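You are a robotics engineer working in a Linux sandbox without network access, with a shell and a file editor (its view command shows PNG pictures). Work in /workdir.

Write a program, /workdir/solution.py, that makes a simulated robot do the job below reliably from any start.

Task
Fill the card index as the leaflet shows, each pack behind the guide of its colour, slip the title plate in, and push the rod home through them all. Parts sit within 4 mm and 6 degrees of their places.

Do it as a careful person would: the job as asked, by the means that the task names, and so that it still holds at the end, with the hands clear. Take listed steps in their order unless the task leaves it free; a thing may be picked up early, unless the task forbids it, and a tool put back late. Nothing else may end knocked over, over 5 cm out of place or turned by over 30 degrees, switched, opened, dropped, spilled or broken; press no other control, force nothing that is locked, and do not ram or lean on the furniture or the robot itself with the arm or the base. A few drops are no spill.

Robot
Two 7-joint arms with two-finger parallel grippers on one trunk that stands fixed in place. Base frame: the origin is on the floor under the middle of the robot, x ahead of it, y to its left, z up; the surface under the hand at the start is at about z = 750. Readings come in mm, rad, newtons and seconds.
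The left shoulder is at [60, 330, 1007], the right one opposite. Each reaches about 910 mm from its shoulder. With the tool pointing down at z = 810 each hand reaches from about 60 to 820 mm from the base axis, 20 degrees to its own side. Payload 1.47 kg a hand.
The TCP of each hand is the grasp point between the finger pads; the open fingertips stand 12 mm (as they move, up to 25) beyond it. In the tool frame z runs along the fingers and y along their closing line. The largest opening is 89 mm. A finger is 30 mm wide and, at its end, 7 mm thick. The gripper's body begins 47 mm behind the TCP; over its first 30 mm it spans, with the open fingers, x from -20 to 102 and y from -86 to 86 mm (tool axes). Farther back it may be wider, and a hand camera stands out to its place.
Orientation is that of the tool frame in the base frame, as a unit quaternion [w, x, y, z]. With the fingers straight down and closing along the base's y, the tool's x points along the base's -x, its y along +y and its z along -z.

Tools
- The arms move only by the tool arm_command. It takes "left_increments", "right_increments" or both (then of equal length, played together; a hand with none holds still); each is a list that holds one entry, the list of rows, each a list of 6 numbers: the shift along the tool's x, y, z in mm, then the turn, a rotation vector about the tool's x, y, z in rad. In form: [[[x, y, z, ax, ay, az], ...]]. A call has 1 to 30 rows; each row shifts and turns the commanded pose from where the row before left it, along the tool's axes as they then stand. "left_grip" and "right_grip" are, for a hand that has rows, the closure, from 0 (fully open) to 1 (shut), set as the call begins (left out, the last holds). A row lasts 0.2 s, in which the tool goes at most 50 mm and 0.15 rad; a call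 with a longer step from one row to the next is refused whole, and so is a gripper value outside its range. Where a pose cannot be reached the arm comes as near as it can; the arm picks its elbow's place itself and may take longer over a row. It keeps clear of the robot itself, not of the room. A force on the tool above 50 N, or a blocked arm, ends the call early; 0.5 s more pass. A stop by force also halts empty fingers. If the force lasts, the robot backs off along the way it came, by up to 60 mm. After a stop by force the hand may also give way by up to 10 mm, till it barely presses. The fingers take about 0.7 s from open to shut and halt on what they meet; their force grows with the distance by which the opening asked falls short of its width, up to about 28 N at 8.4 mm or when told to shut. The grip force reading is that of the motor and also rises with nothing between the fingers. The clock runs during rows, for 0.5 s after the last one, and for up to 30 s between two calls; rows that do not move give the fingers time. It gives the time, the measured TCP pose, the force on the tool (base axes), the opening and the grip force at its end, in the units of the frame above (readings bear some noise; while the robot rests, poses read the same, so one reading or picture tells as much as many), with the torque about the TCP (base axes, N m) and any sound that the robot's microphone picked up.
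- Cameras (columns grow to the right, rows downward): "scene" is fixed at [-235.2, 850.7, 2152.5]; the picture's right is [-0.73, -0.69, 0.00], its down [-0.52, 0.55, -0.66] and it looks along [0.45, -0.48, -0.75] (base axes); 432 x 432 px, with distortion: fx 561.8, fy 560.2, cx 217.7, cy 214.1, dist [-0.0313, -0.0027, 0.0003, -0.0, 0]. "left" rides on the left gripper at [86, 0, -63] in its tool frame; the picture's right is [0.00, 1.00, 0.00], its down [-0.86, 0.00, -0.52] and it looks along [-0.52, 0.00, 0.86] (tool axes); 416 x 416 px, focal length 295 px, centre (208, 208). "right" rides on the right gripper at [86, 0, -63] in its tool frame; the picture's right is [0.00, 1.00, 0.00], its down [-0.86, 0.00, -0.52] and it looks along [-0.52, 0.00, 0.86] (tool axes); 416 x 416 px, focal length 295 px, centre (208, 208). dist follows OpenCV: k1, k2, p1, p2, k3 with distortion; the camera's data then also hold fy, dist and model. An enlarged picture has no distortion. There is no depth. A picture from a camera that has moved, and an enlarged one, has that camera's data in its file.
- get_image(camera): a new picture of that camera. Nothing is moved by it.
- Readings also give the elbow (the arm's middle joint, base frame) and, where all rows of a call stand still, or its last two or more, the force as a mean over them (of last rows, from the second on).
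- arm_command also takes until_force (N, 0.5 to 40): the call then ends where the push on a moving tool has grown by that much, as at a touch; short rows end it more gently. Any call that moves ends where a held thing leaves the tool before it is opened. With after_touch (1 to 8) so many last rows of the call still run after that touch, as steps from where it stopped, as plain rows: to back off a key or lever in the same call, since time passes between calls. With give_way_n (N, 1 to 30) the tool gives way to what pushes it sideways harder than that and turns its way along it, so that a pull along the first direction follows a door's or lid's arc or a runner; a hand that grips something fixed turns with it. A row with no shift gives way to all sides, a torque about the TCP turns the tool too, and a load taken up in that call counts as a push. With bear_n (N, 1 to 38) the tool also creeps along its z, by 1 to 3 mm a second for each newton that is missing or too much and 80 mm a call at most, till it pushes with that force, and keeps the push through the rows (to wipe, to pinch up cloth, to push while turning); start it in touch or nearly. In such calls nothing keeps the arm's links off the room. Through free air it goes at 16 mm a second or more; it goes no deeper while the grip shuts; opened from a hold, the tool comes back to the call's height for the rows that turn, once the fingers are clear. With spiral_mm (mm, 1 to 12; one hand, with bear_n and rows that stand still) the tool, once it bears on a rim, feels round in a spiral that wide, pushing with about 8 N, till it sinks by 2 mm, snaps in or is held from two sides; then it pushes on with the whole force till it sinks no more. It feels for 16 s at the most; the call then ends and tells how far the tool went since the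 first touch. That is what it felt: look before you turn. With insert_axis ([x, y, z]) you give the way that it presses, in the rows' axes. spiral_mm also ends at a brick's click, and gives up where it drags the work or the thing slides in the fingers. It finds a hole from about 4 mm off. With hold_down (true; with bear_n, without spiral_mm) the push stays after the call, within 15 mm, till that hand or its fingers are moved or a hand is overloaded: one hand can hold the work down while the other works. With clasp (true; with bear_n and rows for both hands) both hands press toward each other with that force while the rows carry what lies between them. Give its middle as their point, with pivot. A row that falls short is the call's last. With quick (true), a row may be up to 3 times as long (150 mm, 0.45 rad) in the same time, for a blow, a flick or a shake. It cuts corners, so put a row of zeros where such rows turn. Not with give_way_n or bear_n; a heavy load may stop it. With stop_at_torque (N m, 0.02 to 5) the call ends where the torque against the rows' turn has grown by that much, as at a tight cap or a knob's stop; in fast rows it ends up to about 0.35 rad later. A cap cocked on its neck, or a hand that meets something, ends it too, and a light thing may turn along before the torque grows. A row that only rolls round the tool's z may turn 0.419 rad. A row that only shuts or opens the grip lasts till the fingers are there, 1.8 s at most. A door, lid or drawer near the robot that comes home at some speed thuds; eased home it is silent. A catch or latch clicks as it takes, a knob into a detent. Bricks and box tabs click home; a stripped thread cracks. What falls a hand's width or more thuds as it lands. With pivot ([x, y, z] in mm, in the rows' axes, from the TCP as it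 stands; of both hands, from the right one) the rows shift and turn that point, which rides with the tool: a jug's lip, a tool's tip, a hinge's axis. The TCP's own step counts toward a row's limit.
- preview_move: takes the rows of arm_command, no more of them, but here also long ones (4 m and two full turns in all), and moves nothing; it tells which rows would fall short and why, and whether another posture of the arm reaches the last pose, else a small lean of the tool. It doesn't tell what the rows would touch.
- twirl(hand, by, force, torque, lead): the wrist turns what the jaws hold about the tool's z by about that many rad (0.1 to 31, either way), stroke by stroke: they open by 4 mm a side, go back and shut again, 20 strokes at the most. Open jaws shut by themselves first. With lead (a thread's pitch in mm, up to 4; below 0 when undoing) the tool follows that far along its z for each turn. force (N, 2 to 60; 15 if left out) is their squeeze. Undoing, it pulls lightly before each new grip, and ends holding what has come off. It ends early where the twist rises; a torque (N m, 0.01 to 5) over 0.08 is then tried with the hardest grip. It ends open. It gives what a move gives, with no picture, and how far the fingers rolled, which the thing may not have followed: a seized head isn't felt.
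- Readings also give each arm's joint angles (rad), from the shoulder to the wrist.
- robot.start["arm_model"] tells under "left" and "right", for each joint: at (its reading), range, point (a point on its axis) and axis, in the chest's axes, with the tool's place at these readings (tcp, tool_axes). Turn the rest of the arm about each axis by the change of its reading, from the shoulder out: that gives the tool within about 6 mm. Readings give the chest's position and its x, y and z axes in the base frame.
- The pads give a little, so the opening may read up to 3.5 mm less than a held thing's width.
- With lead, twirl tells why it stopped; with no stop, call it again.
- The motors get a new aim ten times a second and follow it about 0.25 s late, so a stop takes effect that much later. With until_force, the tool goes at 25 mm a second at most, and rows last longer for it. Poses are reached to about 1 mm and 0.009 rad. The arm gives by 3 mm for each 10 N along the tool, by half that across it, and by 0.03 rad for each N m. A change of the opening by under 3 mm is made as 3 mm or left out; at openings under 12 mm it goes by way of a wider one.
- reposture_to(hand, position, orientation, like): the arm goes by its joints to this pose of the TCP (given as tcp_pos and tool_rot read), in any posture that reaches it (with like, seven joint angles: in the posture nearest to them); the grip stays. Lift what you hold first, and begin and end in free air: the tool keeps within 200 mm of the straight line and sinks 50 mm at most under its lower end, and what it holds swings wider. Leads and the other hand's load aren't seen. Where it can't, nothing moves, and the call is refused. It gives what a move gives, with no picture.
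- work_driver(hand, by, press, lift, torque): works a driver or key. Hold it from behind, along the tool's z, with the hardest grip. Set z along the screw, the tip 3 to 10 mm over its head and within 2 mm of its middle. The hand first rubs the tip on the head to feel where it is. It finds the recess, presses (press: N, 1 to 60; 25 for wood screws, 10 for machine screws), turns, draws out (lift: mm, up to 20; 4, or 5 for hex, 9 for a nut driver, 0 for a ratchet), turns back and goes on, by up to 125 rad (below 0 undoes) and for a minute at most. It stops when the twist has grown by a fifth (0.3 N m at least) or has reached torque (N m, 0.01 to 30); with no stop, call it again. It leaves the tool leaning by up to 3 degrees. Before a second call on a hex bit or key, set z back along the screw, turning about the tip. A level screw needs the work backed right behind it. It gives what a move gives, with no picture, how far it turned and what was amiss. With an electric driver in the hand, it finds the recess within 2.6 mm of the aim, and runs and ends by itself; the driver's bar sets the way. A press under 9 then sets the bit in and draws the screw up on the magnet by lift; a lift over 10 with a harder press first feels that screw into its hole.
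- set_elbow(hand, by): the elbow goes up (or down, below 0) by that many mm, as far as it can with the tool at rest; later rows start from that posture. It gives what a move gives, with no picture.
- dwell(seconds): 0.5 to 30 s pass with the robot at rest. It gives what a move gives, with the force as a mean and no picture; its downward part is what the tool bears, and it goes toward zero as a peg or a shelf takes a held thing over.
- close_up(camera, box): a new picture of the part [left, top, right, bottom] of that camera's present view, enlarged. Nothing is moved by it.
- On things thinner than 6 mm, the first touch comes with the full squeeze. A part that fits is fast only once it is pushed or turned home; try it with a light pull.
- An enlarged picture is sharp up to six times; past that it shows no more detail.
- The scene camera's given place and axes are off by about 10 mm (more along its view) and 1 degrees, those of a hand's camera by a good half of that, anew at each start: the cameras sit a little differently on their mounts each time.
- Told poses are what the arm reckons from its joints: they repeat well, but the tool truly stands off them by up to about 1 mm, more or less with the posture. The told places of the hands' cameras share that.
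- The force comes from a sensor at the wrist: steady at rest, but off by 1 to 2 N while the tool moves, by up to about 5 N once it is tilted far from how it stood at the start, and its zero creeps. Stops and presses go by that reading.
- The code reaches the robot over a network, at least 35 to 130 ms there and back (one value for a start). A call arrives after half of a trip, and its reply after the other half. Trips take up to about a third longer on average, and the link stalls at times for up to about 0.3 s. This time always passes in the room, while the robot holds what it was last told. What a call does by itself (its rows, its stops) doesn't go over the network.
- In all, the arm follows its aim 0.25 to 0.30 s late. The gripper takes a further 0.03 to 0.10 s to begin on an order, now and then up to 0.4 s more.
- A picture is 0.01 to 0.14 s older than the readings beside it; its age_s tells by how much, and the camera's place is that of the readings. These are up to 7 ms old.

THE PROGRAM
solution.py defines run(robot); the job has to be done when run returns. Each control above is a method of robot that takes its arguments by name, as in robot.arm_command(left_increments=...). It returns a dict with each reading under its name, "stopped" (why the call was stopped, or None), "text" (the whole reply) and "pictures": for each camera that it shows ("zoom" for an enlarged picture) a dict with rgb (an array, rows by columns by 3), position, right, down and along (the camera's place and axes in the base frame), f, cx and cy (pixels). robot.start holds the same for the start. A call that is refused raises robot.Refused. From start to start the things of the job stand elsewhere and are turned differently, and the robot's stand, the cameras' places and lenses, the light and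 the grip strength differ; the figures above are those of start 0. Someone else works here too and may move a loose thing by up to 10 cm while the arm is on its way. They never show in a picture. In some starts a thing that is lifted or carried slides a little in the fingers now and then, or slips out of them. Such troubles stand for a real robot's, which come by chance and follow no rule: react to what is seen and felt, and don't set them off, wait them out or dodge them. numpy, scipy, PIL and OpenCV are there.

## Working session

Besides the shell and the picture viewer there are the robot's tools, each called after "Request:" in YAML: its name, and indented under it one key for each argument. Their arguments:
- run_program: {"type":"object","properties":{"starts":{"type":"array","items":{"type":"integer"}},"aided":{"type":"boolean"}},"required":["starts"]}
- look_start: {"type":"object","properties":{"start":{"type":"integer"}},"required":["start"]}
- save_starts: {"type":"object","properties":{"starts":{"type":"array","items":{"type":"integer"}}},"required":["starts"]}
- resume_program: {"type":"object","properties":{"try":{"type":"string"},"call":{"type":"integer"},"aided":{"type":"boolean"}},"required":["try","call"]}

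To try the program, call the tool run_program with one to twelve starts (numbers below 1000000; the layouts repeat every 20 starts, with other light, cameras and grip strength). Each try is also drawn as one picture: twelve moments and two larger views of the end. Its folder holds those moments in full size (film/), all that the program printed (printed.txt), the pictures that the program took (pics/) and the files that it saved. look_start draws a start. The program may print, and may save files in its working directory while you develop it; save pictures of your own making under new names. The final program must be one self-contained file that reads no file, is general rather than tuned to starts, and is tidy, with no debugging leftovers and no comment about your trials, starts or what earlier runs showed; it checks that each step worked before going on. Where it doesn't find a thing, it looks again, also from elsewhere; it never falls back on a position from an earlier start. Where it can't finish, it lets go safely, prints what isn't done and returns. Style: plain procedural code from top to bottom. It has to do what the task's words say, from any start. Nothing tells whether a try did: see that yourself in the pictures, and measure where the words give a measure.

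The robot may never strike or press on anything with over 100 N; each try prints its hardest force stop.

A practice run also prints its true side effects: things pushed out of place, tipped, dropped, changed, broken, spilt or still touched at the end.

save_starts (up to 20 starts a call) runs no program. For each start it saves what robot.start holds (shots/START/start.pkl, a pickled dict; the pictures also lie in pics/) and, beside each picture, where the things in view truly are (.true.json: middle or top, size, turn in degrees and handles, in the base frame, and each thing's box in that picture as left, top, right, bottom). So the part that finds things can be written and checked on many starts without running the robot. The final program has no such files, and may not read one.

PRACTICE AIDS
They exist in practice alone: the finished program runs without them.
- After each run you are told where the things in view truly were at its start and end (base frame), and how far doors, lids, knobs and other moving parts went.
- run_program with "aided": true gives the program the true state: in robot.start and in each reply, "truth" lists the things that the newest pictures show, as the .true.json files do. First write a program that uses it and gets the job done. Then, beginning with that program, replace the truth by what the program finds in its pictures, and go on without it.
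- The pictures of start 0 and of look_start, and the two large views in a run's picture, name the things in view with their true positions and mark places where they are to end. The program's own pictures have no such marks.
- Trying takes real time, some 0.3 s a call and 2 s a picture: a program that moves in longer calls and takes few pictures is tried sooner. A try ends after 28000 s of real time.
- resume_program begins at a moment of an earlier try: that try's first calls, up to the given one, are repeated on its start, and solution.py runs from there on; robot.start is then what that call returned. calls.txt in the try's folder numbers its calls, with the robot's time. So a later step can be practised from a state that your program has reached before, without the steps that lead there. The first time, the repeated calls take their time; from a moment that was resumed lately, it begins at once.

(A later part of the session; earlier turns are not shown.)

```bash
cd /workdir; cat src/g_case.py src/h_cards.py src/i_rod.py src/j_run.py
```

```text
# ---------------------------------------------------------------- turning the case to face the robot

CASE_MIDDLE = np.array([0, 104, 0])


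def outline(item):
    """Points along the edge of a thing's footprint."""
    a, b, d, c = corners(item)[::2, :2]
    return np.vstack([np.linspace(p, q, 24) for p, q in ((a, b), (b, c), (c, d), (d, a))])


def clearance(places, points, half_width, y0, y1):
    """For each (x, y, yaw) of the case: the gap between the points and a rectangle in its frame."""
    offsets = (points @ (1, 1j) - (places[:, :2] @ (1, 1j))[:, None]) * np.exp(-1j * np.radians(places[:, 2:]))
    dx, dy = abs(offsets.real) - half_width, abs(offsets.imag - (y0 + y1) / 2) - (y1 - y0) / 2
    return (np.hypot(np.maximum(dx, 0), np.maximum(dy, 0)) + np.minimum(np.maximum(dx, dy), 0)).min(1)


def work_place():
    """A pose for the case between the stands, in reach of both hands, with room in front for the rod."""
    stands = np.vstack([outline(rack), outline(sorter)])
    everything = np.vstack([stands, outline(stop), outline(rod), outline(cradle)])
    wanted = max(table.edge + 90, 380)
    places = np.array(list(product(np.arange(max(table.edge + 10, 380), wanted + 31, 10),
                                   np.arange(-160, 161, 8), np.arange(-110, -69, 5))), float)
    room = np.minimum(clearance(places, everything, 62, -6, 214), clearance(places, stands, 25, -260, 0))
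    merit = np.minimum(room, 45) - abs(places - (wanted, 0, -90)) @ (0.2, 0.05, 0.3)
    for arm, rearmost in ((LEFT, 170j), (RIGHT, 37 + 162j)):
        hand = places[:, :2] @ (1, 1j) + np.exp(1j * np.radians(places[:, 2])) * rearmost
        merit -= 2 * np.maximum(abs(hand - arm.points[0, :2] @ (1, 1j)) - 670, 0)
    if room[merit.argmax()] < 8:
        raise Trouble('there is no room to turn the case')
    x, y, yaw = places[merit.argmax()]
    return pose((x, y, TABLE), turn(Z, yaw))


def case_route(start, goal, pivot, angle, step=30):
    """Poses of the case on the table's level: to the pivot, round its middle there, and on to the goal."""
    a, b = apply(start, CASE_MIDDLE), apply(goal, CASE_MIDDLE)
    turning = [(pivot, part) for part in np.linspace(0, angle, int(abs(angle) / step) + 2)]
    stages = [(a, 0), ((a + pivot) / 2, 0), *turning, ((pivot + b) / 2, angle), (b, angle)]
    return [pose(place, turn(Z, yaw_of(start) + part)) @ pose(-CASE_MIDDLE) for place, part in stages]


def turning_places(start, goal, angle):
    """Where and how high to turn the case: low down where there is most room, or else over the other things."""
    everything = np.vstack([outline(item) for item in (rack, sorter, stop, rod, cradle)])
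    middle, options = apply(goal, CASE_MIDDLE), []
    for x, y in product(range(140, 231, 15), range(-80, 81, 16)):
        pivot = np.array([table.edge + x, middle[1] + y, TABLE])
        places = np.array([(*T[:2, 3], yaw_of(T)) for T in case_route(start, goal, pivot, angle, 10)])
        room = clearance(places, everything, 62, -6, 214).min()
        options.append((min(room, 40) - np.linalg.norm(pivot - middle) / 20, room, pivot))
    _, room, pivot = max(options, key=lambda option: option[0])
    return [(pivot, 35 if room > 20 else CARRY), (middle, CARRY)]


def plan_turn(goal):
    """The arm, its hold on a side wall, the way round, the pivot and the height that turn the case most easily."""
    start, options = upright(case.local), []
    short = wrap(yaw_of(goal) - yaw_of(start))
    for angle in (short, short - 360 * np.sign(short)):
        for (pivot, height), arm, wall, heading, lean in product(turning_places(start, goal, angle), (LEFT, RIGHT),
                                                                 (54.5, -54.5), (90, 270), (0, -15)):
            grip = pose((wall, 103.6, 54), pointing(heading, lean))
            x, y, _ = (start @ grip)[:3, 3]
            room = min(gap(hand_shape(36), T @ grip, scenery(case)) for T in (start, goal))
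            effort = np.hypot(x - 60, y - 330 * arm.side) + x + 2 * abs(angle) + 5 * abs(lean) + 3 * height
            options.append((effort - 20 * min(room, 20), arm, grip, angle, pivot, height))
    for _, arm, grip, angle, pivot, height in sorted(options, key=lambda option: option[0]):
        route = case_route(start, goal, pivot, angle)
        if can_follow(arm, [shifted(T @ grip, height * Z) for T in route] + [goal @ grip]):
            return arm, grip, [shifted(T, height * Z) for T in route[1:]]
    raise Trouble('the case is out of reach')


def turn_case():
    """Sets the empty case down with its front toward the robot."""
    if case.base is not None:
        let_go(case.base)
        locate(case)
    goal = work_place()
    arm, grip, route = plan_turn(goal)
    rest(arm.other)
    swing(arm, drawn_in(arm, shifted(case.local @ grip, 200 * Z)))
    set_jaws(arm, 36)
    for height in (130, 55):
        move(arm, drawn_in(arm, shifted(upright(case.local) @ grip, height * Z)))
        track(look(arm))
    start = upright(case.local)
    grasp(arm, case, start @ grip, grip, 32, 13.6)
    lifted = shifted(start, (route[0][2, 3] - TABLE) * Z)
    move(arm, *[T @ grip for T in (lifted, *route, shifted(goal, 35 * Z))], pace=20)
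    glide(arm, goal @ grip, pace=4, until_force=9)
    set_jaws(arm, 36)
    put(case, goal)
    rise(arm)
    track(look(arm))
    rest(arm)


# ---------------------------------------------------------------- filing the cards

def watch_pose(arm, part):
    """Where the free hand's camera, between the arms, sees the part face on and leaves the other hand room."""
    target = apply(case.local, (0, 40, 70))
    distance = 345 + max(60 - part.seat[1, 3], 0) + 15 * (part.tries % 3)
    return aimed(arm, target, pointing(np.degrees(np.arctan2(target[1], 280)), 23), distance)


def stand_by(arm):
    goal = pose((case.local[0, 3] - 150, 100 * arm.side, 1080), pointing(10 * arm.side, 15))
    distance, angle = apart(arm.tool, goal)
    if distance > 5:
        (move if distance < 250 and angle < 45 else swing)(arm, goal)
    if arm.opening < 80:
        set_jaws(arm, 89)


def look_again(item):
    """For a thing that is not where it stood: finds its stand anew, and if that has not moved, takes it as fallen."""
    before = where(item)
    if item.base is not None:
        locate(item.base)
    if apart(before, where(item))[0] < 1.5:
        lose(item)
    raise Trouble(f'the {item.name} was not where it had been')


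def fetch(part):
    """Takes a standing part by its faces."""
    T, pinch = where(part), apply(part.grips[0], FINGERTIP * Z)
    arm = LEFT if T[1, 3] > case.local[1, 3] else RIGHT
    grip = next((grip for grip in part.grips if in_reach(arm, shifted(T @ grip, (10, 0, 50)))), None)
    if grip is None:
        raise Trouble(f'the {part.name} is out of reach')
    swing(arm, drawn_in(arm, shifted(T @ grip, 140 * Z)))
    stand_by(arm.other)
    set_jaws(arm, part.thickness + 14)
    for height in (80, 24):
        move(arm, drawn_in(arm, shifted(upright(T, pinch) @ grip, height * Z), T[:3, 0]))
        view = look(arm)
        T, share = fit([view], part.shape, T, spread(3.5, 2, 0.5, 0.5, 0.3, 1), scenery(part))
        if share < 0.42 or painted([view], part.shape, T, part.paint, scenery(part)) < 0.05:
            look_again(part)
    grasp(arm, part, upright(T, pinch) @ grip, grip, 14, part.thickness)


def inspect(part, slack):
    """Measures the case and the held part with both cameras; between the pads it can only shift in its own plane."""
    arm = part.base
    own = look(arm)
    track(own)
    other = look_on(arm.other, np.vstack([corners(case), corners(part)]))
    T, share = fit([own, other], part.shape, where(part), slack, scenery(part))
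    if share < 0.42:
        raise Trouble(f'the {part.name} is not seen in the fingers')
    put(part, nudged(where(part), between(where(part), T) * (1, 0, 1, 0, 1, 0)), arm)
    return other


def check_title(view):
    """Has the held plate turned round unless its title reads right from the front."""
    T = right_way_round([view], plate, where(plate), where(plate))
    if apart(T, where(plate))[1] > 90:
        put(plate, T, plate.base)
        plate.fallen = True
        stand_by(view.arm)
        raise Trouble('the title plate is the wrong way round')


def over_seat(part, height, x=0.0, y=0.0, roll=0.0):
    """The tool pose that holds the part over its place, with its foot at this height in the case."""
    T = pose((x, part.seat[1, 3] + part.bias + y, height), turn(Y, roll))
    return upright(case.local) @ T @ inverse(part.local)


def slide_in(part, side, y):
    """Puts one bottom corner between the walls, leans it on its wall and lets the other one follow."""
    arm, rim = part.base, part.rim
    roll = side * np.degrees(3 / bounds(part.shape)[1, 0])
    shy = -2.5 if part is plate or part is stop else 0.0
    high = max(rim + 14, 94 if part is plate else 0)
    if glide(arm, over_seat(part, high, -side, shy, roll), pace=5, until_force=5):
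        return False
    inspect(part, spread(1.5, 0.7, 1.5, 0.3, 1, 0.3))
    settle(arm, over_seat(part, high - 3, -1.3 * side, y + shy, roll), part.local[:3, 3])
    release = release_height(part, inverse(part.local))
    path = [over_seat(part, rim + 5, -1.3 * side, y + shy, roll), over_seat(part, rim - 0.5, -1.3 * side, y, roll),
            over_seat(part, rim - 0.5, side, y, roll), over_seat(part, rim - 6, side, y, roll / 2),
            over_seat(part, max(rim - 14, release))]
    return not (glide(arm, *path, pace=2, until_force=5) or glide(arm, over_seat(part, release), pace=4, until_force=7))


def insert(part):
    """Carries the held part to its slot, lowers it in as far as the fingers can go and lets it settle."""
    arm = part.base
    for side, y in ((1, 0), (-1, 0), (1, 0.9), (-1, -0.9), (1, -1.6), (-1, 1.6)):
        stand_by(arm.other)
        move(arm, shifted(arm.aim, 25 * Z), pace=8)
        lifted = shifted(arm.aim, max(TABLE + CARRY - corners(part)[:, 2].min(), 0) * Z)
        move(arm, drawn_in(arm, lifted, where(part)[:3, 0]), over_seat(part, CARRY), pace=28)
        move(arm.other, watch_pose(arm.other, part))
        view = inspect(part, spread(4, 1, 4, 0.5, 3, 0.5) * (1 + part.fallen))
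        if part is plate:
            check_title(view)
        move(arm, over_seat(part, 108), pace=10)
        if slide_in(part, side, y):
            part.drop = release_height(part, inverse(part.local)) - part.seat[2, 3]
            set_jaws(arm, part.thickness + 9)
            part.base, part.local = case, part.seat
            return
        if arm.opening < 1:
            raise Trouble(f'the {part.name} slipped from the fingers')
    raise Trouble(f'the {part.name} does not go into its slot')


def standing_proud(part, watcher):
    """How far the part stands above its seat: at most by the drop that was left when the fingers opened."""
    view = look_on(watcher, np.vstack([corners(case), corners(part)]))
    slack = spread(1, 0.3, 1 + part.drop / 3, 0.3, 2, 0.2)
    T, share = fit([view], part.shape, case.local @ part.seat, slack, scenery(part))
    if share < 0.35:
        lose(part)
        raise Trouble(f'the {part.name} is not seen in its slot')
    return apply(inverse(case.local @ part.seat) @ T, bounds(part.shape) * (1, 0, 0))[:, 2].max()


def press_down(arm, part):
    top = upright(case.local) @ part.seat @ pose((0, -3 if part is plate else 0, 11)) @ part.grips[0]
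    set_jaws(arm, 0)
    move(arm, shifted(top, 50 * Z))
    glide(arm, top, pace=4, until_force=8)


def regain(part):
    """Takes up a fallen part and passes it on till it is held fit for filing."""
    if not in_hand(part):
        pick_up(part)
    for _ in range(3):
        if fileable(part, inverse(part.local), part.base):
            carry(part.base, aloft(part.base, over_seat(part, CARRY)))
            return
        hand_over(part)
    raise Trouble(f'no good grip is found on the {part.name}')


def seated(part):
    offsets = apply(inverse(case.local @ part.seat) @ where(part), bounds(part.shape)) - bounds(part.shape)
    return (abs(offsets) < (3, 3.5, 3)).all()


def file_card(part):
    """Brings one part from wherever it is to its seat in the case."""
    check_hold(part)
    if where(part) is None:
        seek(part)
        if seated(part):
            part.base, part.local = case, part.seat
            return
    if part.base is not case:
        if part.fallen:
            regain(part)
        elif not in_hand(part):
            fetch(part)
        insert(part)
    arm = part.arm
    for _ in range(3):
        move(arm, shifted(arm.aim, 30 * Z), pace=15)
        rise(arm)
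        if standing_proud(part, arm.other) < 3:
            stand_by(arm.other)
            move(arm, pose((450, 280 * arm.side, 1100), arm.aim[:3, :3]))
            return
        press_down(arm, part)
    lose(part)
    raise Trouble(f'the {part.name} does not sink to its seat')


# ---------------------------------------------------------------- the rod

HOLE = 20.0
ROD_TIP = 117.5
ROD_HOME = 212.5
ROD_GRIP = -44.0


def rod_at(depth, height=0.0):
    """The rod's pose in line with the holes, its tip this far into the case."""
    return upright(case.local) @ pose((0, depth - ROD_TIP, HOLE + height))


def fetch_rod(arm):
    T = where(rod)
    for tilt in (0, 10, 20, 30):
        grip = rod_grip(ROD_GRIP, -tilt, 7)
        if in_reach(arm, shifted(T @ grip, 25 * X), shifted(T @ grip, (10, 0, 190))):
            break
    rest(arm.other)
    swing(arm, drawn_in(arm, shifted(T @ grip, 190 * Z)))
    set_jaws(arm, 17)
    for height in (170, 55):
        move(arm, drawn_in(arm, shifted(upright(T) @ grip, height * Z)))
        T, share = fit([look(arm)], ROD, T, spread(3, 3, 0.5, 0.2, 0.01, 1))
        if share < 0.42:
            look_again(rod)
    grasp(arm, rod, upright(T) @ grip, grip, 18, ROD_WIDTH)


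def side_view(arm, lean):
    target = apply(case.local, (0, -15, HOLE))
    glide(arm, aimed(arm, target, pointing(yaw_of(case.local), lean), 340))
    return look_on(arm, apply(case.local, [(0, -200, HOLE), (60, 130, 0), (-60, 130, 90)]))


def bring_rod(arm):
    """Turns the held rod, knob toward the robot, and brings its tip before the front hole."""
    down = rod.local[2, :3]
    rod.local = rod.local @ pose(axes=turn(Y, np.degrees(np.arctan2(-down[0], -down[2]))))
    move(arm, shifted(arm.aim, 20 * Z), pace=8)
    move(arm, shifted(arm.aim, max(TABLE + CARRY + 15 - corners(rod)[:, 2].min() - 6, 0) * Z), pace=25)
    first, pivot = yaw_of(where(rod)), (max(440, table.edge + 150), -230, TABLE + CARRY + 15)
    short = wrap(yaw_of(case.local) - first)
    for angle in (short, short - 360 * np.sign(short)):
        turning = [pose(pivot, turn(Z, first + part)) @ pose(-ROD_GRIP * Y)
                   for part in np.linspace(0, angle, 6) if abs(angle) > 45]
        route = [T @ inverse(rod.local) for T in (*turning, rod_at(-25, 115), rod_at(-25, 40))]
        if can_follow(arm, [drawn_in(arm, arm.aim), *route]):
            break
    else:
        carry(arm, aloft(arm, route[-1]))
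        route = route[-2:]
    move(arm, *route, pace=28)
    if glide(arm, rod_at(-16) @ inverse(rod.local), pace=5, until_force=5):
        raise Trouble('the rod met something before the case')


def enter_rod(arm):
    """Lines the rod up by views from the side and from above, and feeds it in as far as the fingers can go."""
    away = pose((450, case.local[1, 3] + 300, 1080), pointing(-90))
    swing(arm.other, away)
    for attempt in range(5):
        views = [side_view(arm.other, lean) for lean in (-10, 24)]
        move(arm.other, away)
        T, share = fit(views, ROD, where(rod), spread(1.5, 3, 3, 2, 0.01, 0.5), scenery(rod))
        if share < 0.45:
            raise Trouble('the rod is not seen in the fingers')
        put(rod, T, arm)
        move(arm, rod_at(-14) @ inverse(rod.local), rod_at(-8) @ inverse(rod.local), pace=5)
        if attempt > 0:
            if not glide(arm, rod_at(128) @ inverse(rod.local), pace=3, until_force=3):
                break
            move(arm, rod_at(-12) @ inverse(rod.local), pace=4)
    else:
        raise Trouble('the rod does not go through the holes')
    set_jaws(arm, 20)
    put(rod, rod_at(128), case)
    move(arm, shifted(arm.aim, 40 * Z), pace=20)


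def pusher(depth, height=0.0):
    """The tool pose whose shut fingers touch the knob of a rod that is in by this depth."""
    return rod_at(depth, height) @ pose((0, -ROD_TIP - 15, FINGERTIP - 11), pointing(90))


def push_rod(arm):
    """Pushes on the knob, too gently to shift the case, till the collar is seen to bear on it.

    The knob's weight can raise the tip against a hole's rim, so a further push begins by nudging the knob up."""
    set_jaws(arm, 0)
    for attempt in range(3):
        depth = rod.local[1, 3] + ROD_TIP
        move(arm, pusher(depth - 12, 40))
        if glide(arm, pusher(depth - 12), pace=5, until_force=5):
            raise Trouble('the fingers met something behind the rod')
        if attempt > 0:
            move(arm, pusher(depth, -2), pusher(depth + 2 + attempt, 3), pusher(depth - 4), pace=2)
        glide(arm, pusher(ROD_HOME + 1.5), pace=3, until_force=2.5)
        reached = apply(inverse(case.local) @ arm.tool, -15 * X)[1] + 2 * ROD_TIP
        move(arm, pusher(reached - 15), pusher(reached - 90, 40), pace=20)
        away = arm.other.aim
        view = side_view(arm.other, 30)
        move(arm.other, away)
        T, share = fit([view], ROD, rod_at(min(reached, ROD_HOME)), spread(1, 3, 1, 0.2, 0.01, 0.2), scenery(rod))
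        if share > 0.45:
            put(rod, T, case)
            if rod.local[1, 3] + ROD_TIP > ROD_HOME - 1.2:
                return
    raise Trouble('the rod does not go home')


def thread_rod(rod):
    arm = RIGHT
    check_hold(rod)
    if where(rod) is None:
        seek(rod)
    if rod.base is not case:
        if rod.base is cradle:
            fetch_rod(arm)
        elif not in_hand(rod):
            pick_up(rod)
        bring_rod(arm)
        enter_rod(arm)
    push_rod(arm)


# ---------------------------------------------------------------- the job

def persist(robot, step, *parts):
    """Does a step, and begins it again after trouble unless that keeps coming back; tells whether it was done."""
    troubles = []
    while len(troubles) < 24 and all(troubles.count(trouble) < 8 for trouble in troubles):
        for part in parts:
            part.tries = len(troubles)
        try:
            step(*parts)
            return True
        except (Trouble, robot.Refused) as trouble:
            print(f'Trouble: {trouble}')
            troubles.append(str(trouble))
    return False


def clear_away():
    for arm in (RIGHT, LEFT):
        let_go(arm)
    for arm in (LEFT, RIGHT):
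        rest(arm)


def run(robot):
    connect(robot)
    steps = [('finding the parts', survey), ('turning the case', turn_case),
             *[(part.name, file_card, part) for part in CARDS], ('rod', thread_rod, rod)]
    while steps and persist(robot, *steps[0][1:]):
        steps.pop(0)
    persist(robot, clear_away)
    print('Not done: ' + ', '.join(step[0] for step in steps) if steps else 'The card index is filled.')
```

View /workdir/runs/063_start564/film.png

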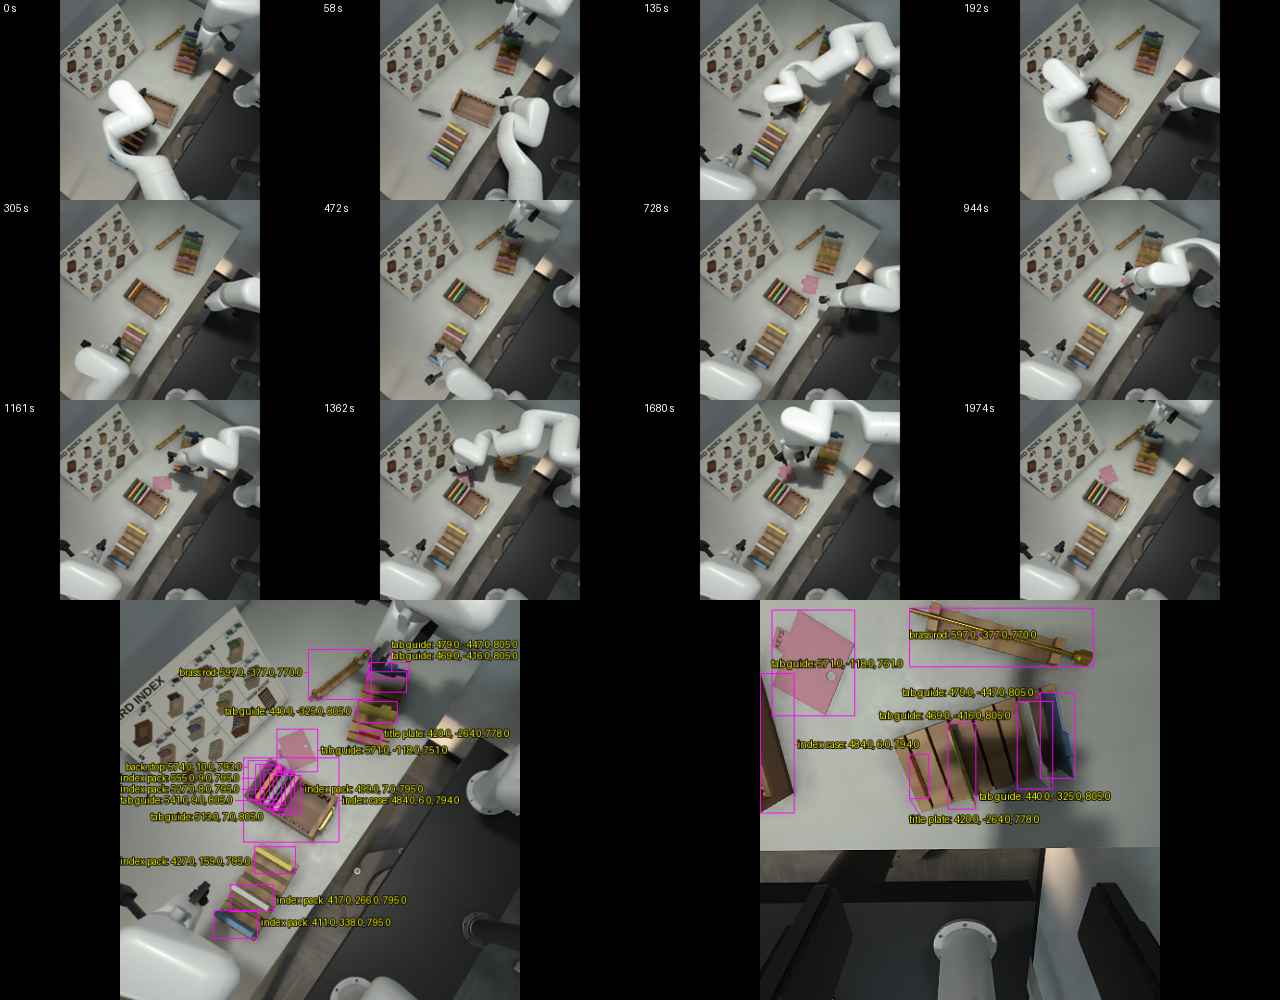

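```bash
cd /workdir; wc -l runs/063_start564/calls.txt; sed -n 300,345p runs/063_start564/calls.txt | cut -c1-220; cat /tmp/sh.py; cat dev/trace.py; cat dev/mk.sh; cat dev/rec.py; cat dev/proto.py
```

```text
1288 runs/063_start564/calls.txt
300 484.7 s arm_command
301 487.5 s arm_command
302 488.6 s dwell
303 488.6 s get_image
304 489.9 s arm_command
305 491.9 s arm_command
306 493.1 s arm_command
307 495.3 s arm_command
308 496.3 s arm_command
309 499.1 s arm_command
310 501.3 s arm_command
311 503.0 s reposture_to
312 504.6 s reposture_to
313 508.1 s reposture_to
314 509.7 s arm_command
315 511.7 s arm_command
316 513.3 s arm_command
317 514.4 s dwell
318 514.4 s get_image
319 515.6 s dwell
320 515.7 s close_up
321 517.1 s arm_command
322 519.7 s arm_command
323 520.8 s dwell
324 520.8 s get_image
325 522.0 s dwell
326 522.1 s close_up
327 523.3 s arm_command
328 527.7 s arm_command
329 529.3 s arm_command
330 530.5 s arm_command
331 531.9 s arm_command
332 533.7 s arm_command
333 534.8 s dwell
334 534.8 s close_up
335 536.6 s arm_command
336 539.2 s arm_command
337 542.5 s reposture_to
338 544.4 s reposture_to
339 546.0 s arm_command
340 547.6 s arm_command
341 548.9 s arm_command
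342 549.9 s dwell
343 549.9 s get_image
344 551.2 s arm_command
345 552.2 s dwell
import sys, numpy as np
from PIL import Image, ImageDraw
run=sys.argv[1]; cols=int(sys.argv[2]); out=sys.argv[3]; names=sys.argv[4:]
import glob
ims=[]
for n in names:
    f=glob.glob(f'/workdir/runs/{run}/pics/{int(n):03d}_*.png')[0]
    im=Image.open(f).convert('RGB').resize((416,416)); ImageDraw.Draw(im).text((4,4),f.split('/')[-1],fill=(255,255,0)); ims.append(np.array(im))
while len(ims)%cols: ims.append(ims[0]*0)
Image.fromarray(np.vstack([np.hstack(ims[i:i+cols]) for i in range(0,len(ims),cols)])).save(out)
import glob
_fit=fit; COUNT=[0]; DRAW=True
def name_of(shape):
    n=[t.name for t in THINGS if t.shape is shape]
    return (n[0] if len(n)==1 else 'pack') if n else 'group'
_bm=best_match
def best_match(item,views,slack):
    r=_bm(item,views,slack); log('  match',item.name,round(r[1],2),pv(r[0])); return r
def fit(views,shape,guess,slack,others=()):
    T,q=_fit(views,shape,guess,slack,others)
    if name_of(shape)=='group': return T,q
    COUNT[0]+=1
    log(f'  fit {COUNT[0]:03d} {name_of(shape)}',''.join(v.arm.name[0] for v in views),round(q,2),'d',dv(guess,T),'at',pv(T))
    if DRAW and len(views)<3 and name_of(shape)!='group': Image.fromarray(np.hstack([draw(v,[(shape,T)],others,text=f'{COUNT[0]} {q:.2f}') for v in views])).save(f'f{COUNT[0]:03d}.jpg',quality=88)
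    return T,q
ELB={'left':400,'right':400}
_read=read; LAST=[None]
def read(reply):
    s=_read(reply); LAST[0]=reply
    if s: log('  STOP',reply['time_s'],s[:150])
    for h in ('left','right'):
        e=reply.get(h+'_elbow')
        if e is not None and abs(e[1])>ELB[h]+5 and reply['time_s']>12: ELB[h]=abs(e[1]); log('  ELBOW',h,e,reply['time_s'])
    if 'sound' in reply and reply['sound']: log('  SOUND',reply['time_s'],reply['sound'])
    return s
_glide=glide
def glide(arm,*goals,**o):
    s=_glide(arm,*goals,**o)
    if 'until_force' in o or s: log('  glide',LAST[0]['time_s'],arm.name,o,'miss',dv(goals[-1],arm.tool),'F',arm.force,'w',arm.opening,bool(s))
    if s=='out of reach': log('  SHORT',arm.name,pv(arm.tool),'goal',pv(goals[-1]),'other',pv(arm.other.tool),[l for l in LAST[0]['text'].split('\n') if not l.startswith(('left_','right_','chest','time'))][:3],'J',LEFT.joints,RIGHT.joints)
    return s
_jaws=set_jaws
def set_jaws(arm,opening):
    _jaws(arm,opening); log('  jaws',LAST[0]['time_s'],arm.name,opening,arm.opening,LAST[0][arm.name+'_gripper_force'],'F',arm.force)
_settle=settle
def settle(arm,goal,tip=(0,0,0)):
    t=LAST[0]['time_s']; _settle(arm,goal,tip); log('  settle',arm.name,round(LAST[0]['time_s']-t,1),(apply(arm.tool,tip)-apply(goal,tip)).round(2),round(apart(arm.tool,goal)[1],2),'F',arm.force,'w',arm.opening,'j3',arm.joints[2])
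_painted=painted
def painted(views,shape,T,paint,others=()):
    r=_painted(views,shape,T,paint,others)
    if len(views)==1: log('  paint',paint,round(r,2))
    return r
_look=look; VIEWS=open('views.pks','wb')
def look(arm,at=None):
    v=_look(arm,at); pickle.dump(slim(v),VIEWS); VIEWS.flush(); return v
def slim(v): return dict(rgb=v.rgb.astype('u1'),f=v.f,cx=v.centre[0]+.5,cy=v.centre[1]+.5,eye=v.eye,tool=v.tool,hand=v.arm.name,hands=[(s.blocks,T) for s,T in v.hands])
class Counted:
    def __init__(s,r,start=None,n=0): s.r=r; s.start=start or r.start; s.n=n; s.Refused=r.Refused
    def __getattr__(s,k):
        def call(**a):
            s.n+=1; return getattr(s.r,k)(**a)
        return call
def _named(): return {t.name:t for t in THINGS+[LEFT,RIGHT]}
class _P(pickle.Pickler):
    def persistent_id(s,o): return o.name if any(o is t for t in _named().values()) else ('MOUNT' if o is MOUNT else None)
class _U(pickle.Unpickler):
    def persistent_load(s,k): return MOUNT if k=='MOUNT' else _named()[k]
def checkpoint(tag):
    R=LEFT.robot
    if R.n<45 or not glob.glob('start.pkl'): pickle.dump(R.start,open('start.pkl','wb'))
    keep=lambda t:{k:v for k,v in vars(t).items() if k not in ('shape','robot','grips','seat','lowest','paint')}
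    _P(open(f'cp{R.n}.pkl','wb')).dump(dict(n=R.n,table=vars(table),all={k:keep(t) for k,t in _named().items()}))
    log('==',tag,'call',R.n,'t',LAST[0]['time_s'])
def restore(robot,path):
    d=_U(open(path,'rb')).load(); connect(Counted(robot,pickle.load(open(path.rsplit('/',1)[0]+'/start.pkl','rb')),d['n']))
    vars(table).update(d['table'])
    for k,v in d['all'].items(): vars(_named()[k]).update(v)
#!/bin/bash
cd /workdir
if [ -z "$1" ]; then cat src/*.py > solution.py; else cat src/*.py dev/hooks.py dev/draw.py "$@" > solution.py; fi
python3 -m py_compile solution.py && wc -l solution.py

# ---- recovery logging
SN=[0]
def snap(tag):
    SN[0]+=1; p=LEFT.robot.close_up(camera='scene',box=[120,130,330,340])['pictures']['zoom']['rgb']; Image.fromarray(p).save(f's{SN[0]:02d}_{tag}.jpg')
def _tell(grip,width): return f"w{width} at {apply(grip,fingertip(width)*Z).round()} dir {grip[:3,2].round(1)} cam {grip[:3,0].round(1)}"
_seek=seek
def seek(item):
    global DRAW
    DRAW=False; t=time.process_time()
    try: _seek(item)
    finally: DRAW=True
    log('REC seek',item.name,pv(where(item)),'in case',pv(inverse(case.local)@where(item)),f'cpu {time.process_time()-t:.0f}')
_spot=spot
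def spot(views,item,near,guesses):
    T=_spot(views,item,near,guesses); SN[0]+=1
    Image.fromarray(np.hstack([draw(v,[(item.shape,T)] if T is not None else [],scenery(item),s=1) for v in views])).save(f's{SN[0]:02d}_spot.jpg'); return T
_pp=plan_pick
def plan_pick(item,skews):
    t=time.process_time(); r=_pp(item,skews); log('REC plan',len(skews),f'cpu {time.process_time()-t:.0f}',r and (r.arm.name,_tell(r.grip,r.width),float(r.opening),r.skew[1,1:3].round(1))); return r
_drag=drag
def drag(item,arm,a,b): log('REC drag',arm.name,(b-a)[:2,3].round(),a[:3,2].round(1)); _drag(item,arm,a,b)
_ph=plan_handover
def plan_handover(part):
    r=_ph(part); log('REC hand',_tell(r[0],part.thickness),pv(r[1])); return r
_persist=persist; _run=run
def persist(robot,step,*parts):
    if LAST[0]['time_s']>0: checkpoint(parts[0].name if parts else step.__name__)
    def logged(*p):
        try: step(*p)
        except Exception as e: log('TROUBLE',LAST[0]['time_s'],'call',LEFT.robot.n,e); raise
    return _persist(robot,logged,*parts)
def run(robot):
    _run(Counted(robot))
    import resource; log('MEM',resource.getrusage(0).ru_maxrss//1024)

RESUME=None
def resume(robot,path,steps):
    restore(robot,path); read(robot.start)
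    for s in steps:
        if not persist(LEFT.robot,*s): break
```

```bash
cd /workdir; ls runs/063_start564/pics/*.png | sed 's/.*\///' | sort -n | awk -F_ '$1>340' | tr '\n' ' '; echo; cat runs/063_start564/pics/1084_right.json; grep -n "on_table\|overhang" -r src | head
```

```text
341_left.png 357_left.png 359_zoom.png 363_left.png 365_zoom.png 374_zoom.png 383_right.png 386_right.png 400_right.png 403_right.png 406_right.png 409_right.png 414_zoom.png 418_zoom.png 421_zoom.png 425_zoom.png 441_right.png 444_right.png 447_right.png 450_right.png 455_zoom.png 459_zoom.png 462_zoom.png 466_zoom.png 474_right.png 493_right.png 496_right.png 499_right.png 502_right.png 507_zoom.png 511_zoom.png 514_zoom.png 518_zoom.png 526_right.png 542_right.png 545_right.png 548_right.png 551_right.png 555_zoom.png 560_zoom.png 563_zoom.png 567_zoom.png 575_right.png 589_right.png 593_right.png 596_right.png 599_right.png 603_zoom.png 607_zoom.png 610_zoom.png 614_zoom.png 623_right.png 636_right.png 639_right.png 642_right.png 645_right.png 649_zoom.png 653_zoom.png 657_zoom.png 661_zoom.png 669_right.png 685_right.png 689_right.png 692_right.png 695_right.png 699_zoom.png 703_zoom.png 706_zoom.png 710_zoom.png 718_right.png 733_right.png 736_right.png 739_right.png 742_right.png 746_zoom.png 750_zoom.png 753_zoom.png 757_zoom.png 766_right.png 785_right.png 788_right.png 791_right.png 794_right.png 799_zoom.png 803_zoom.png 806_zoom.png 810_zoom.png 818_right.png 835_right.png 838_right.png 841_right.png 844_right.png 849_zoom.png 853_zoom.png 856_zoom.png 860_zoom.png 868_right.png 886_right.png 888_left.png 898_right.png 901_right.png 904_right.png 907_right.png 911_zoom.png 915_zoom.png 918_zoom.png 922_zoom.png 930_right.png 946_right.png 949_right.png 952_right.png 955_right.png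 959_zoom.png 963_zoom.png 966_zoom.png 970_zoom.png 978_right.png 993_right.png 996_right.png 999_right.png 1002_right.png 1006_zoom.png 1010_zoom.png 1013_zoom.png 1017_zoom.png 1025_right.png 1038_right.png 1041_right.png 1045_right.png 1048_right.png 1052_zoom.png 1056_zoom.png 1059_zoom.png 1063_zoom.png 1071_right.png 1084_right.png 1087_right.png 1090_right.png 1093_right.png 1098_zoom.png 1102_zoom.png 1105_zoom.png 1109_zoom.png 1117_right.png 1130_right.png 1133_right.png 1136_right.png 1139_right.png 1143_zoom.png 1147_zoom.png 1150_zoom.png 1154_zoom.png 1163_right.png 1177_right.png 1180_right.png 1183_right.png 1186_right.png 1190_zoom.png 1194_zoom.png 1197_zoom.png 1201_zoom.png 1217_right.png 1220_right.png 1223_right.png 1226_right.png 1230_zoom.png 1234_zoom.png 1237_zoom.png 1241_zoom.png 1249_right.png 1263_right.png 1266_right.png 1269_right.png 1272_right.png 1276_zoom.png 1281_zoom.png 1284_zoom.png 1288_zoom.png 1296_right.png 1310_right.png 1313_right.png 1316_right.png 1319_right.png 1323_zoom.png 1327_zoom.png 1330_zoom.png 1334_zoom.png 1342_right.png 
{"position": [510.2, -301.2, 1099.7], "right": [-0.906, -0.2639, -0.3309], "down": [-0.3892, 0.8269, 0.4058], "along": [0.1665, 0.4965, -0.852], "f": 294.7, "cx": 208.0, "cy": 208.0, "age_s": 0.047}src/e_things.py:114:    on_table = goal[2, 2] < -0.98 and goal[2, 3] - fingertip(width) < TABLE + 1.5
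src/e_things.py:116:    if glide(arm, goal, pace=3, until_force=4) and not (on_table and apart(arm.tool, goal)[0] < 3):
src/e_things.py:119:    if on_table:
src/e_things.py:122:    set_jaws(arm, width - 6 if on_table else 0)
src/f3_regrip.py:19:        middle, x, overhang = pose(height / 2 * Z, turn(Y, edge)), share * (along / 2 - 15), abs(share) > 1
src/f3_regrip.py:22:            grips.append((grip, thickness, 0.2 + 0.4 * abs(share) + abs(lean) / 100 + (depth < 11) + overhang))
src/f3_regrip.py:23:        for lean, depth in product((-25, 0, 25) if out < 80 and not overhang else (), (9.5, min(thickness + 0.5, 7))):
```

```bash
cd /workdir; python3 /tmp/sh.py 063_start564 4 v/a.png 474 526 575 623 669 718 766 818 868 886 930 978 1025 1071 1117 1163
```

```text
(no output)
```

View /workdir/v/a.png

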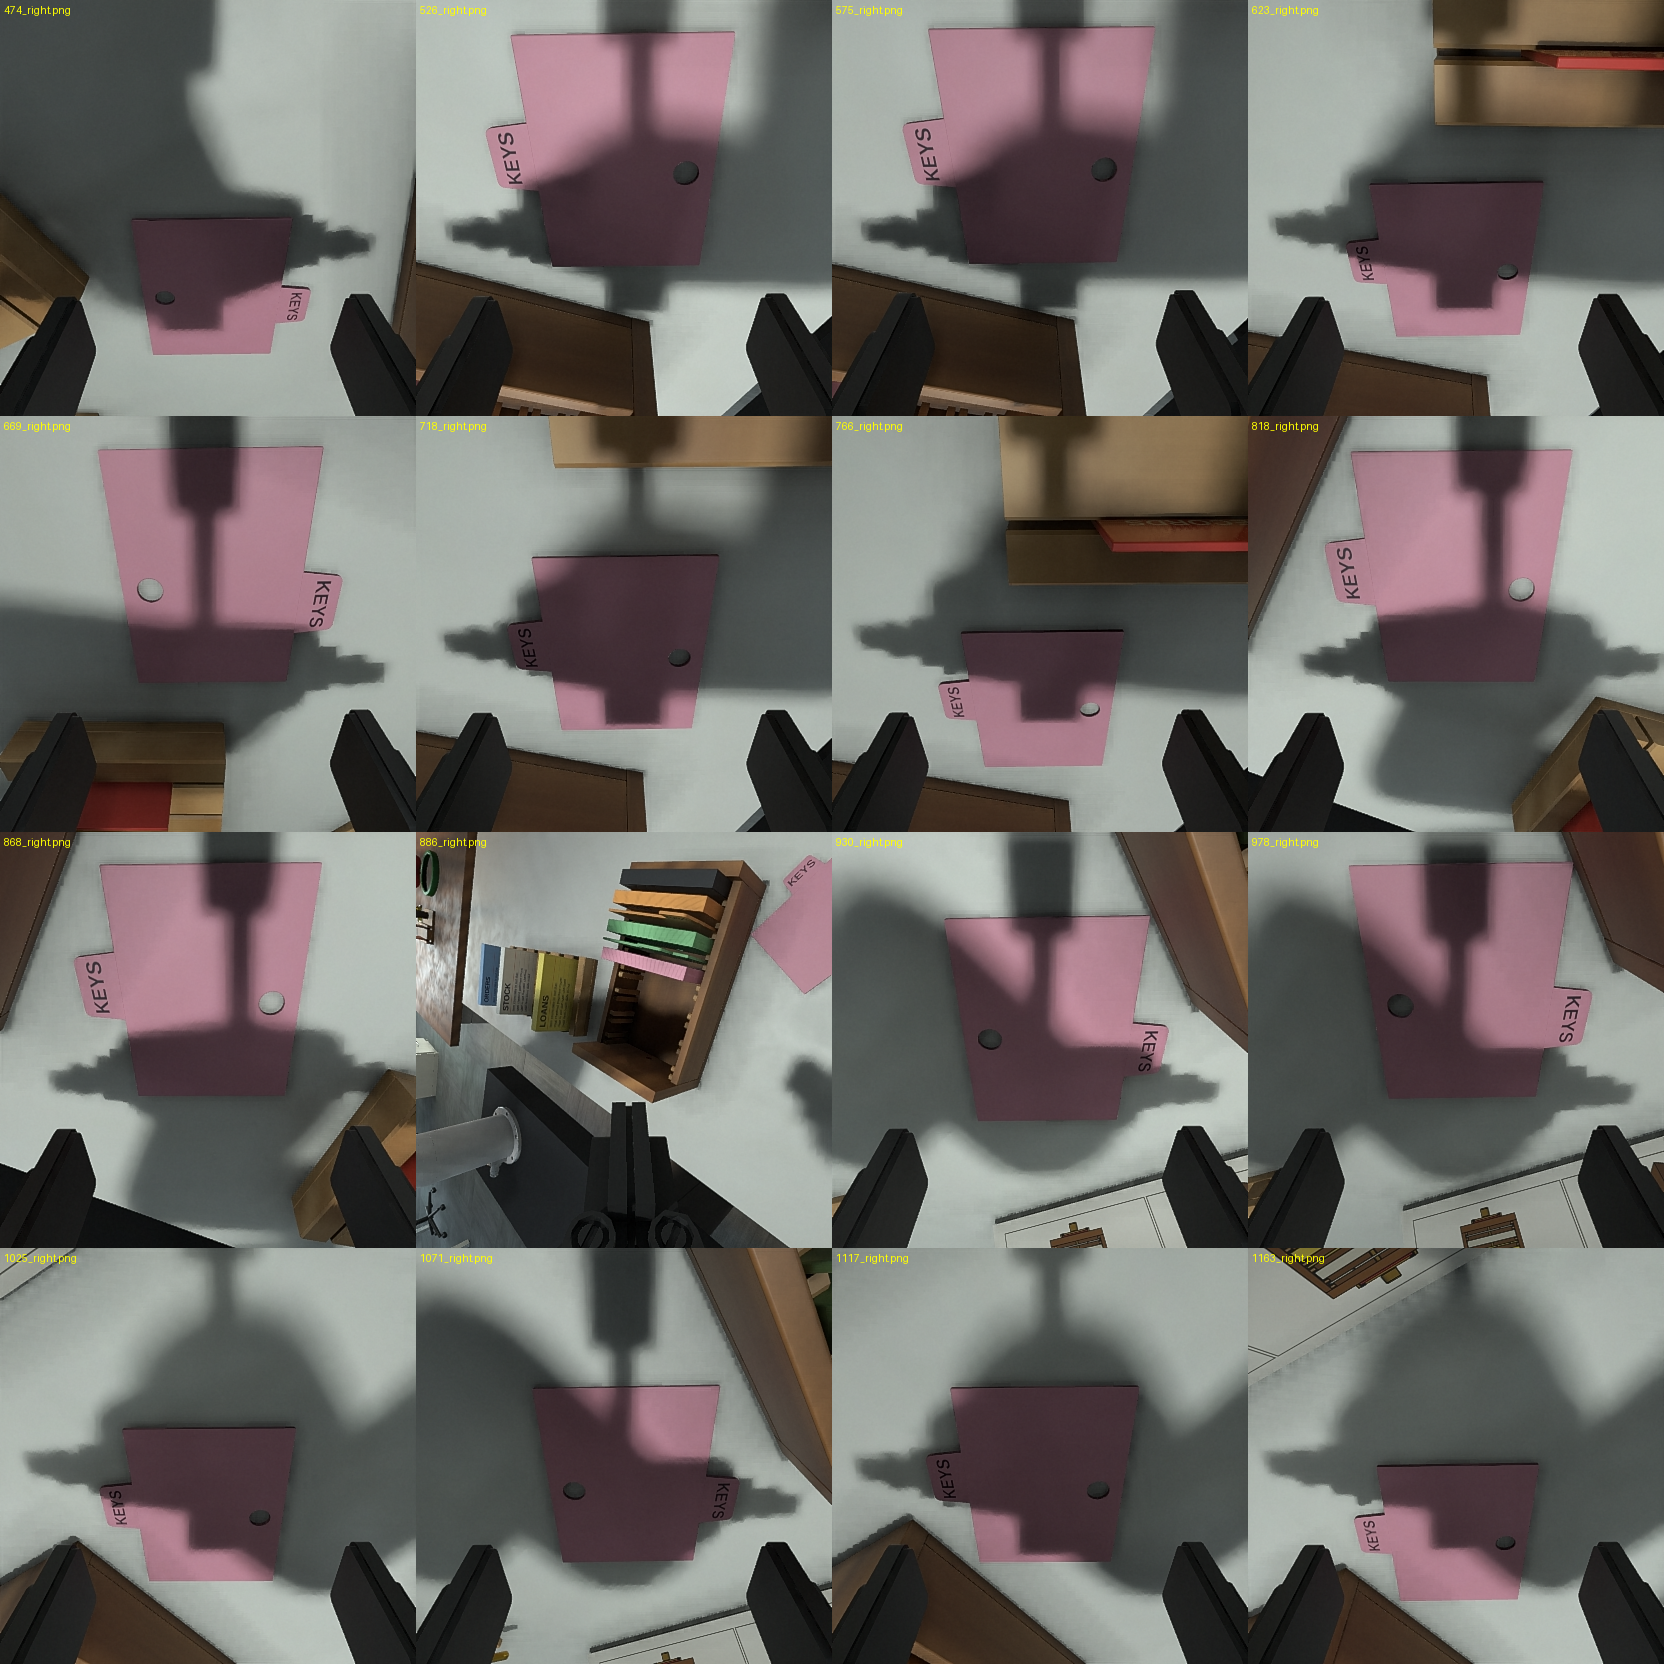

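```bash
cd /workdir; for f in runs/0[3-6]*/printed.txt; do n=$(grep -c "did not come up\|fingers missed" $f); if [ $n -gt 0 ]; then echo $f $n $(tail -1 $f | cut -c1-80); fi; done; echo; grep -l "REC plan.*w77" runs/*/log.txt | tr '\n' ' '; echo; ls dev /tmp/*.py | tr '\n' ' '
```

```text
runs/031_start213/printed.txt 5 Not done: blue guide, yellow pack, yellow guide, grey pack, grey guide, title pl
runs/031_start214/printed.txt 3 Not done: yellow guide, grey pack, grey guide, title plate, rod
runs/035_start218/printed.txt 5 Not done: pink guide, blue pack, blue guide, yellow pack, yellow guide, grey pac
runs/035_start219/printed.txt 2 Not done: rod
runs/035_start221/printed.txt 1 Not done: green guide, pink pack, pink guide, blue pack, blue guide, yellow pack
runs/039_start219/printed.txt 2 Not done: title plate, rod
runs/039_start223/printed.txt 3 Not done: title plate, rod
runs/040_start306/printed.txt 1 Not done: grey guide, title plate, rod
runs/063_start564/printed.txt 14 Not done: pink guide, blue pack, blue guide, yellow pack, yellow guide, grey pac

runs/031_start213/log.txt runs/031_start214/log.txt runs/031_start215/log.txt runs/031_start216/log.txt runs/031_start217/log.txt runs/035_start218/log.txt runs/035_start219/log.txt runs/035_start220/log.txt runs/035_start221/log.txt runs/035_start222/log.txt runs/039_start218/log.txt runs/039_start219/log.txt runs/039_start220/log.txt runs/039_start221/log.txt runs/039_start222/log.txt runs/039_start223/log.txt 
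/tmp/e.py /tmp/e1.py /tmp/e2.py /tmp/e3.py /tmp/e4.py /tmp/e5.py /tmp/f_tfallen_old.py /tmp/final_054.py /tmp/final_058.py /tmp/final_063.py /tmp/pm.py /tmp/rs.py /tmp/sh.py /tmp/t.py /tmp/t22.py /tmp/v1.py /tmp/v2.py /tmp/v3.py /tmp/v4.py /tmp/v5.py /tmp/v6.py /tmp/x.py /tmp/x2.py  dev: audit.py base.py casecams.pkl collect.py collect2.py dist.py draw.py drop.py drop2.py ed.py exp1.py exp2.py exp3.py falls.pkl fitgeo.py flips.pkl giveup.py held.pkl hooks.py judge.py lib.py mk.sh mkflip.py mont.py plan.py proto.py rec.py rect.py rs.sh rsum.sh show.py stat1.py sum.sh t1.py t10.py t11.py t12.py t13.py t14.py t15.py t16.py t17.py t18.py t19.py t2.py t20.py t21.py t23.py t24.py t25.py t26.py t27.py t28.py t29.py t3.py t30.py t31.py t32.py t33.py t34.py t35.py t36.py t37.py t38.py t39.py t4.py t40.py t41.py t42.py t43.py t5.py t6.py t7.py t8.py t9.py trace.py 
```

```bash
cd /workdir; for f in $(grep -l "REC plan.*w77" runs/0[45]*/log.txt); do echo "## $f"; grep -A14 "REC plan.*w77" $f | grep "REC plan\|jaws\|TROUBLE\|glide" | cut -c1-170 | head -24; done | head -150; cat dev/hooks.py; cat /tmp/x.py
```

```text
# ---- dev hooks
import pickle, time
from PIL import Image
np.set_printoptions(precision=2,suppress=True,linewidth=200)
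def truth_pose(t):
    T=pose([*t['centre'][:2],t['foot_top_z'][0]],turn(Z,t['yaw']))
    if t['name']=='index case': T=T@pose([0,-104,0])
    if t['name']=='brass rod': T[2,3]=t['centre'][2]
    return T
LOG=open('log.txt','w')
def log(*a): print(*a,file=LOG,flush=True)

_ts=title_shown
def title_shown(view,T): return _ts(view,T@pose(20*Z,turn(Y,180))@pose(-20*Z))
def run(robot):
    restore(robot,'/workdir/runs/060_start548/cp576.pkl'); read(robot.start)
    for s in [(file_card,plate)]:
        if not persist(LEFT.robot,*s): break
```

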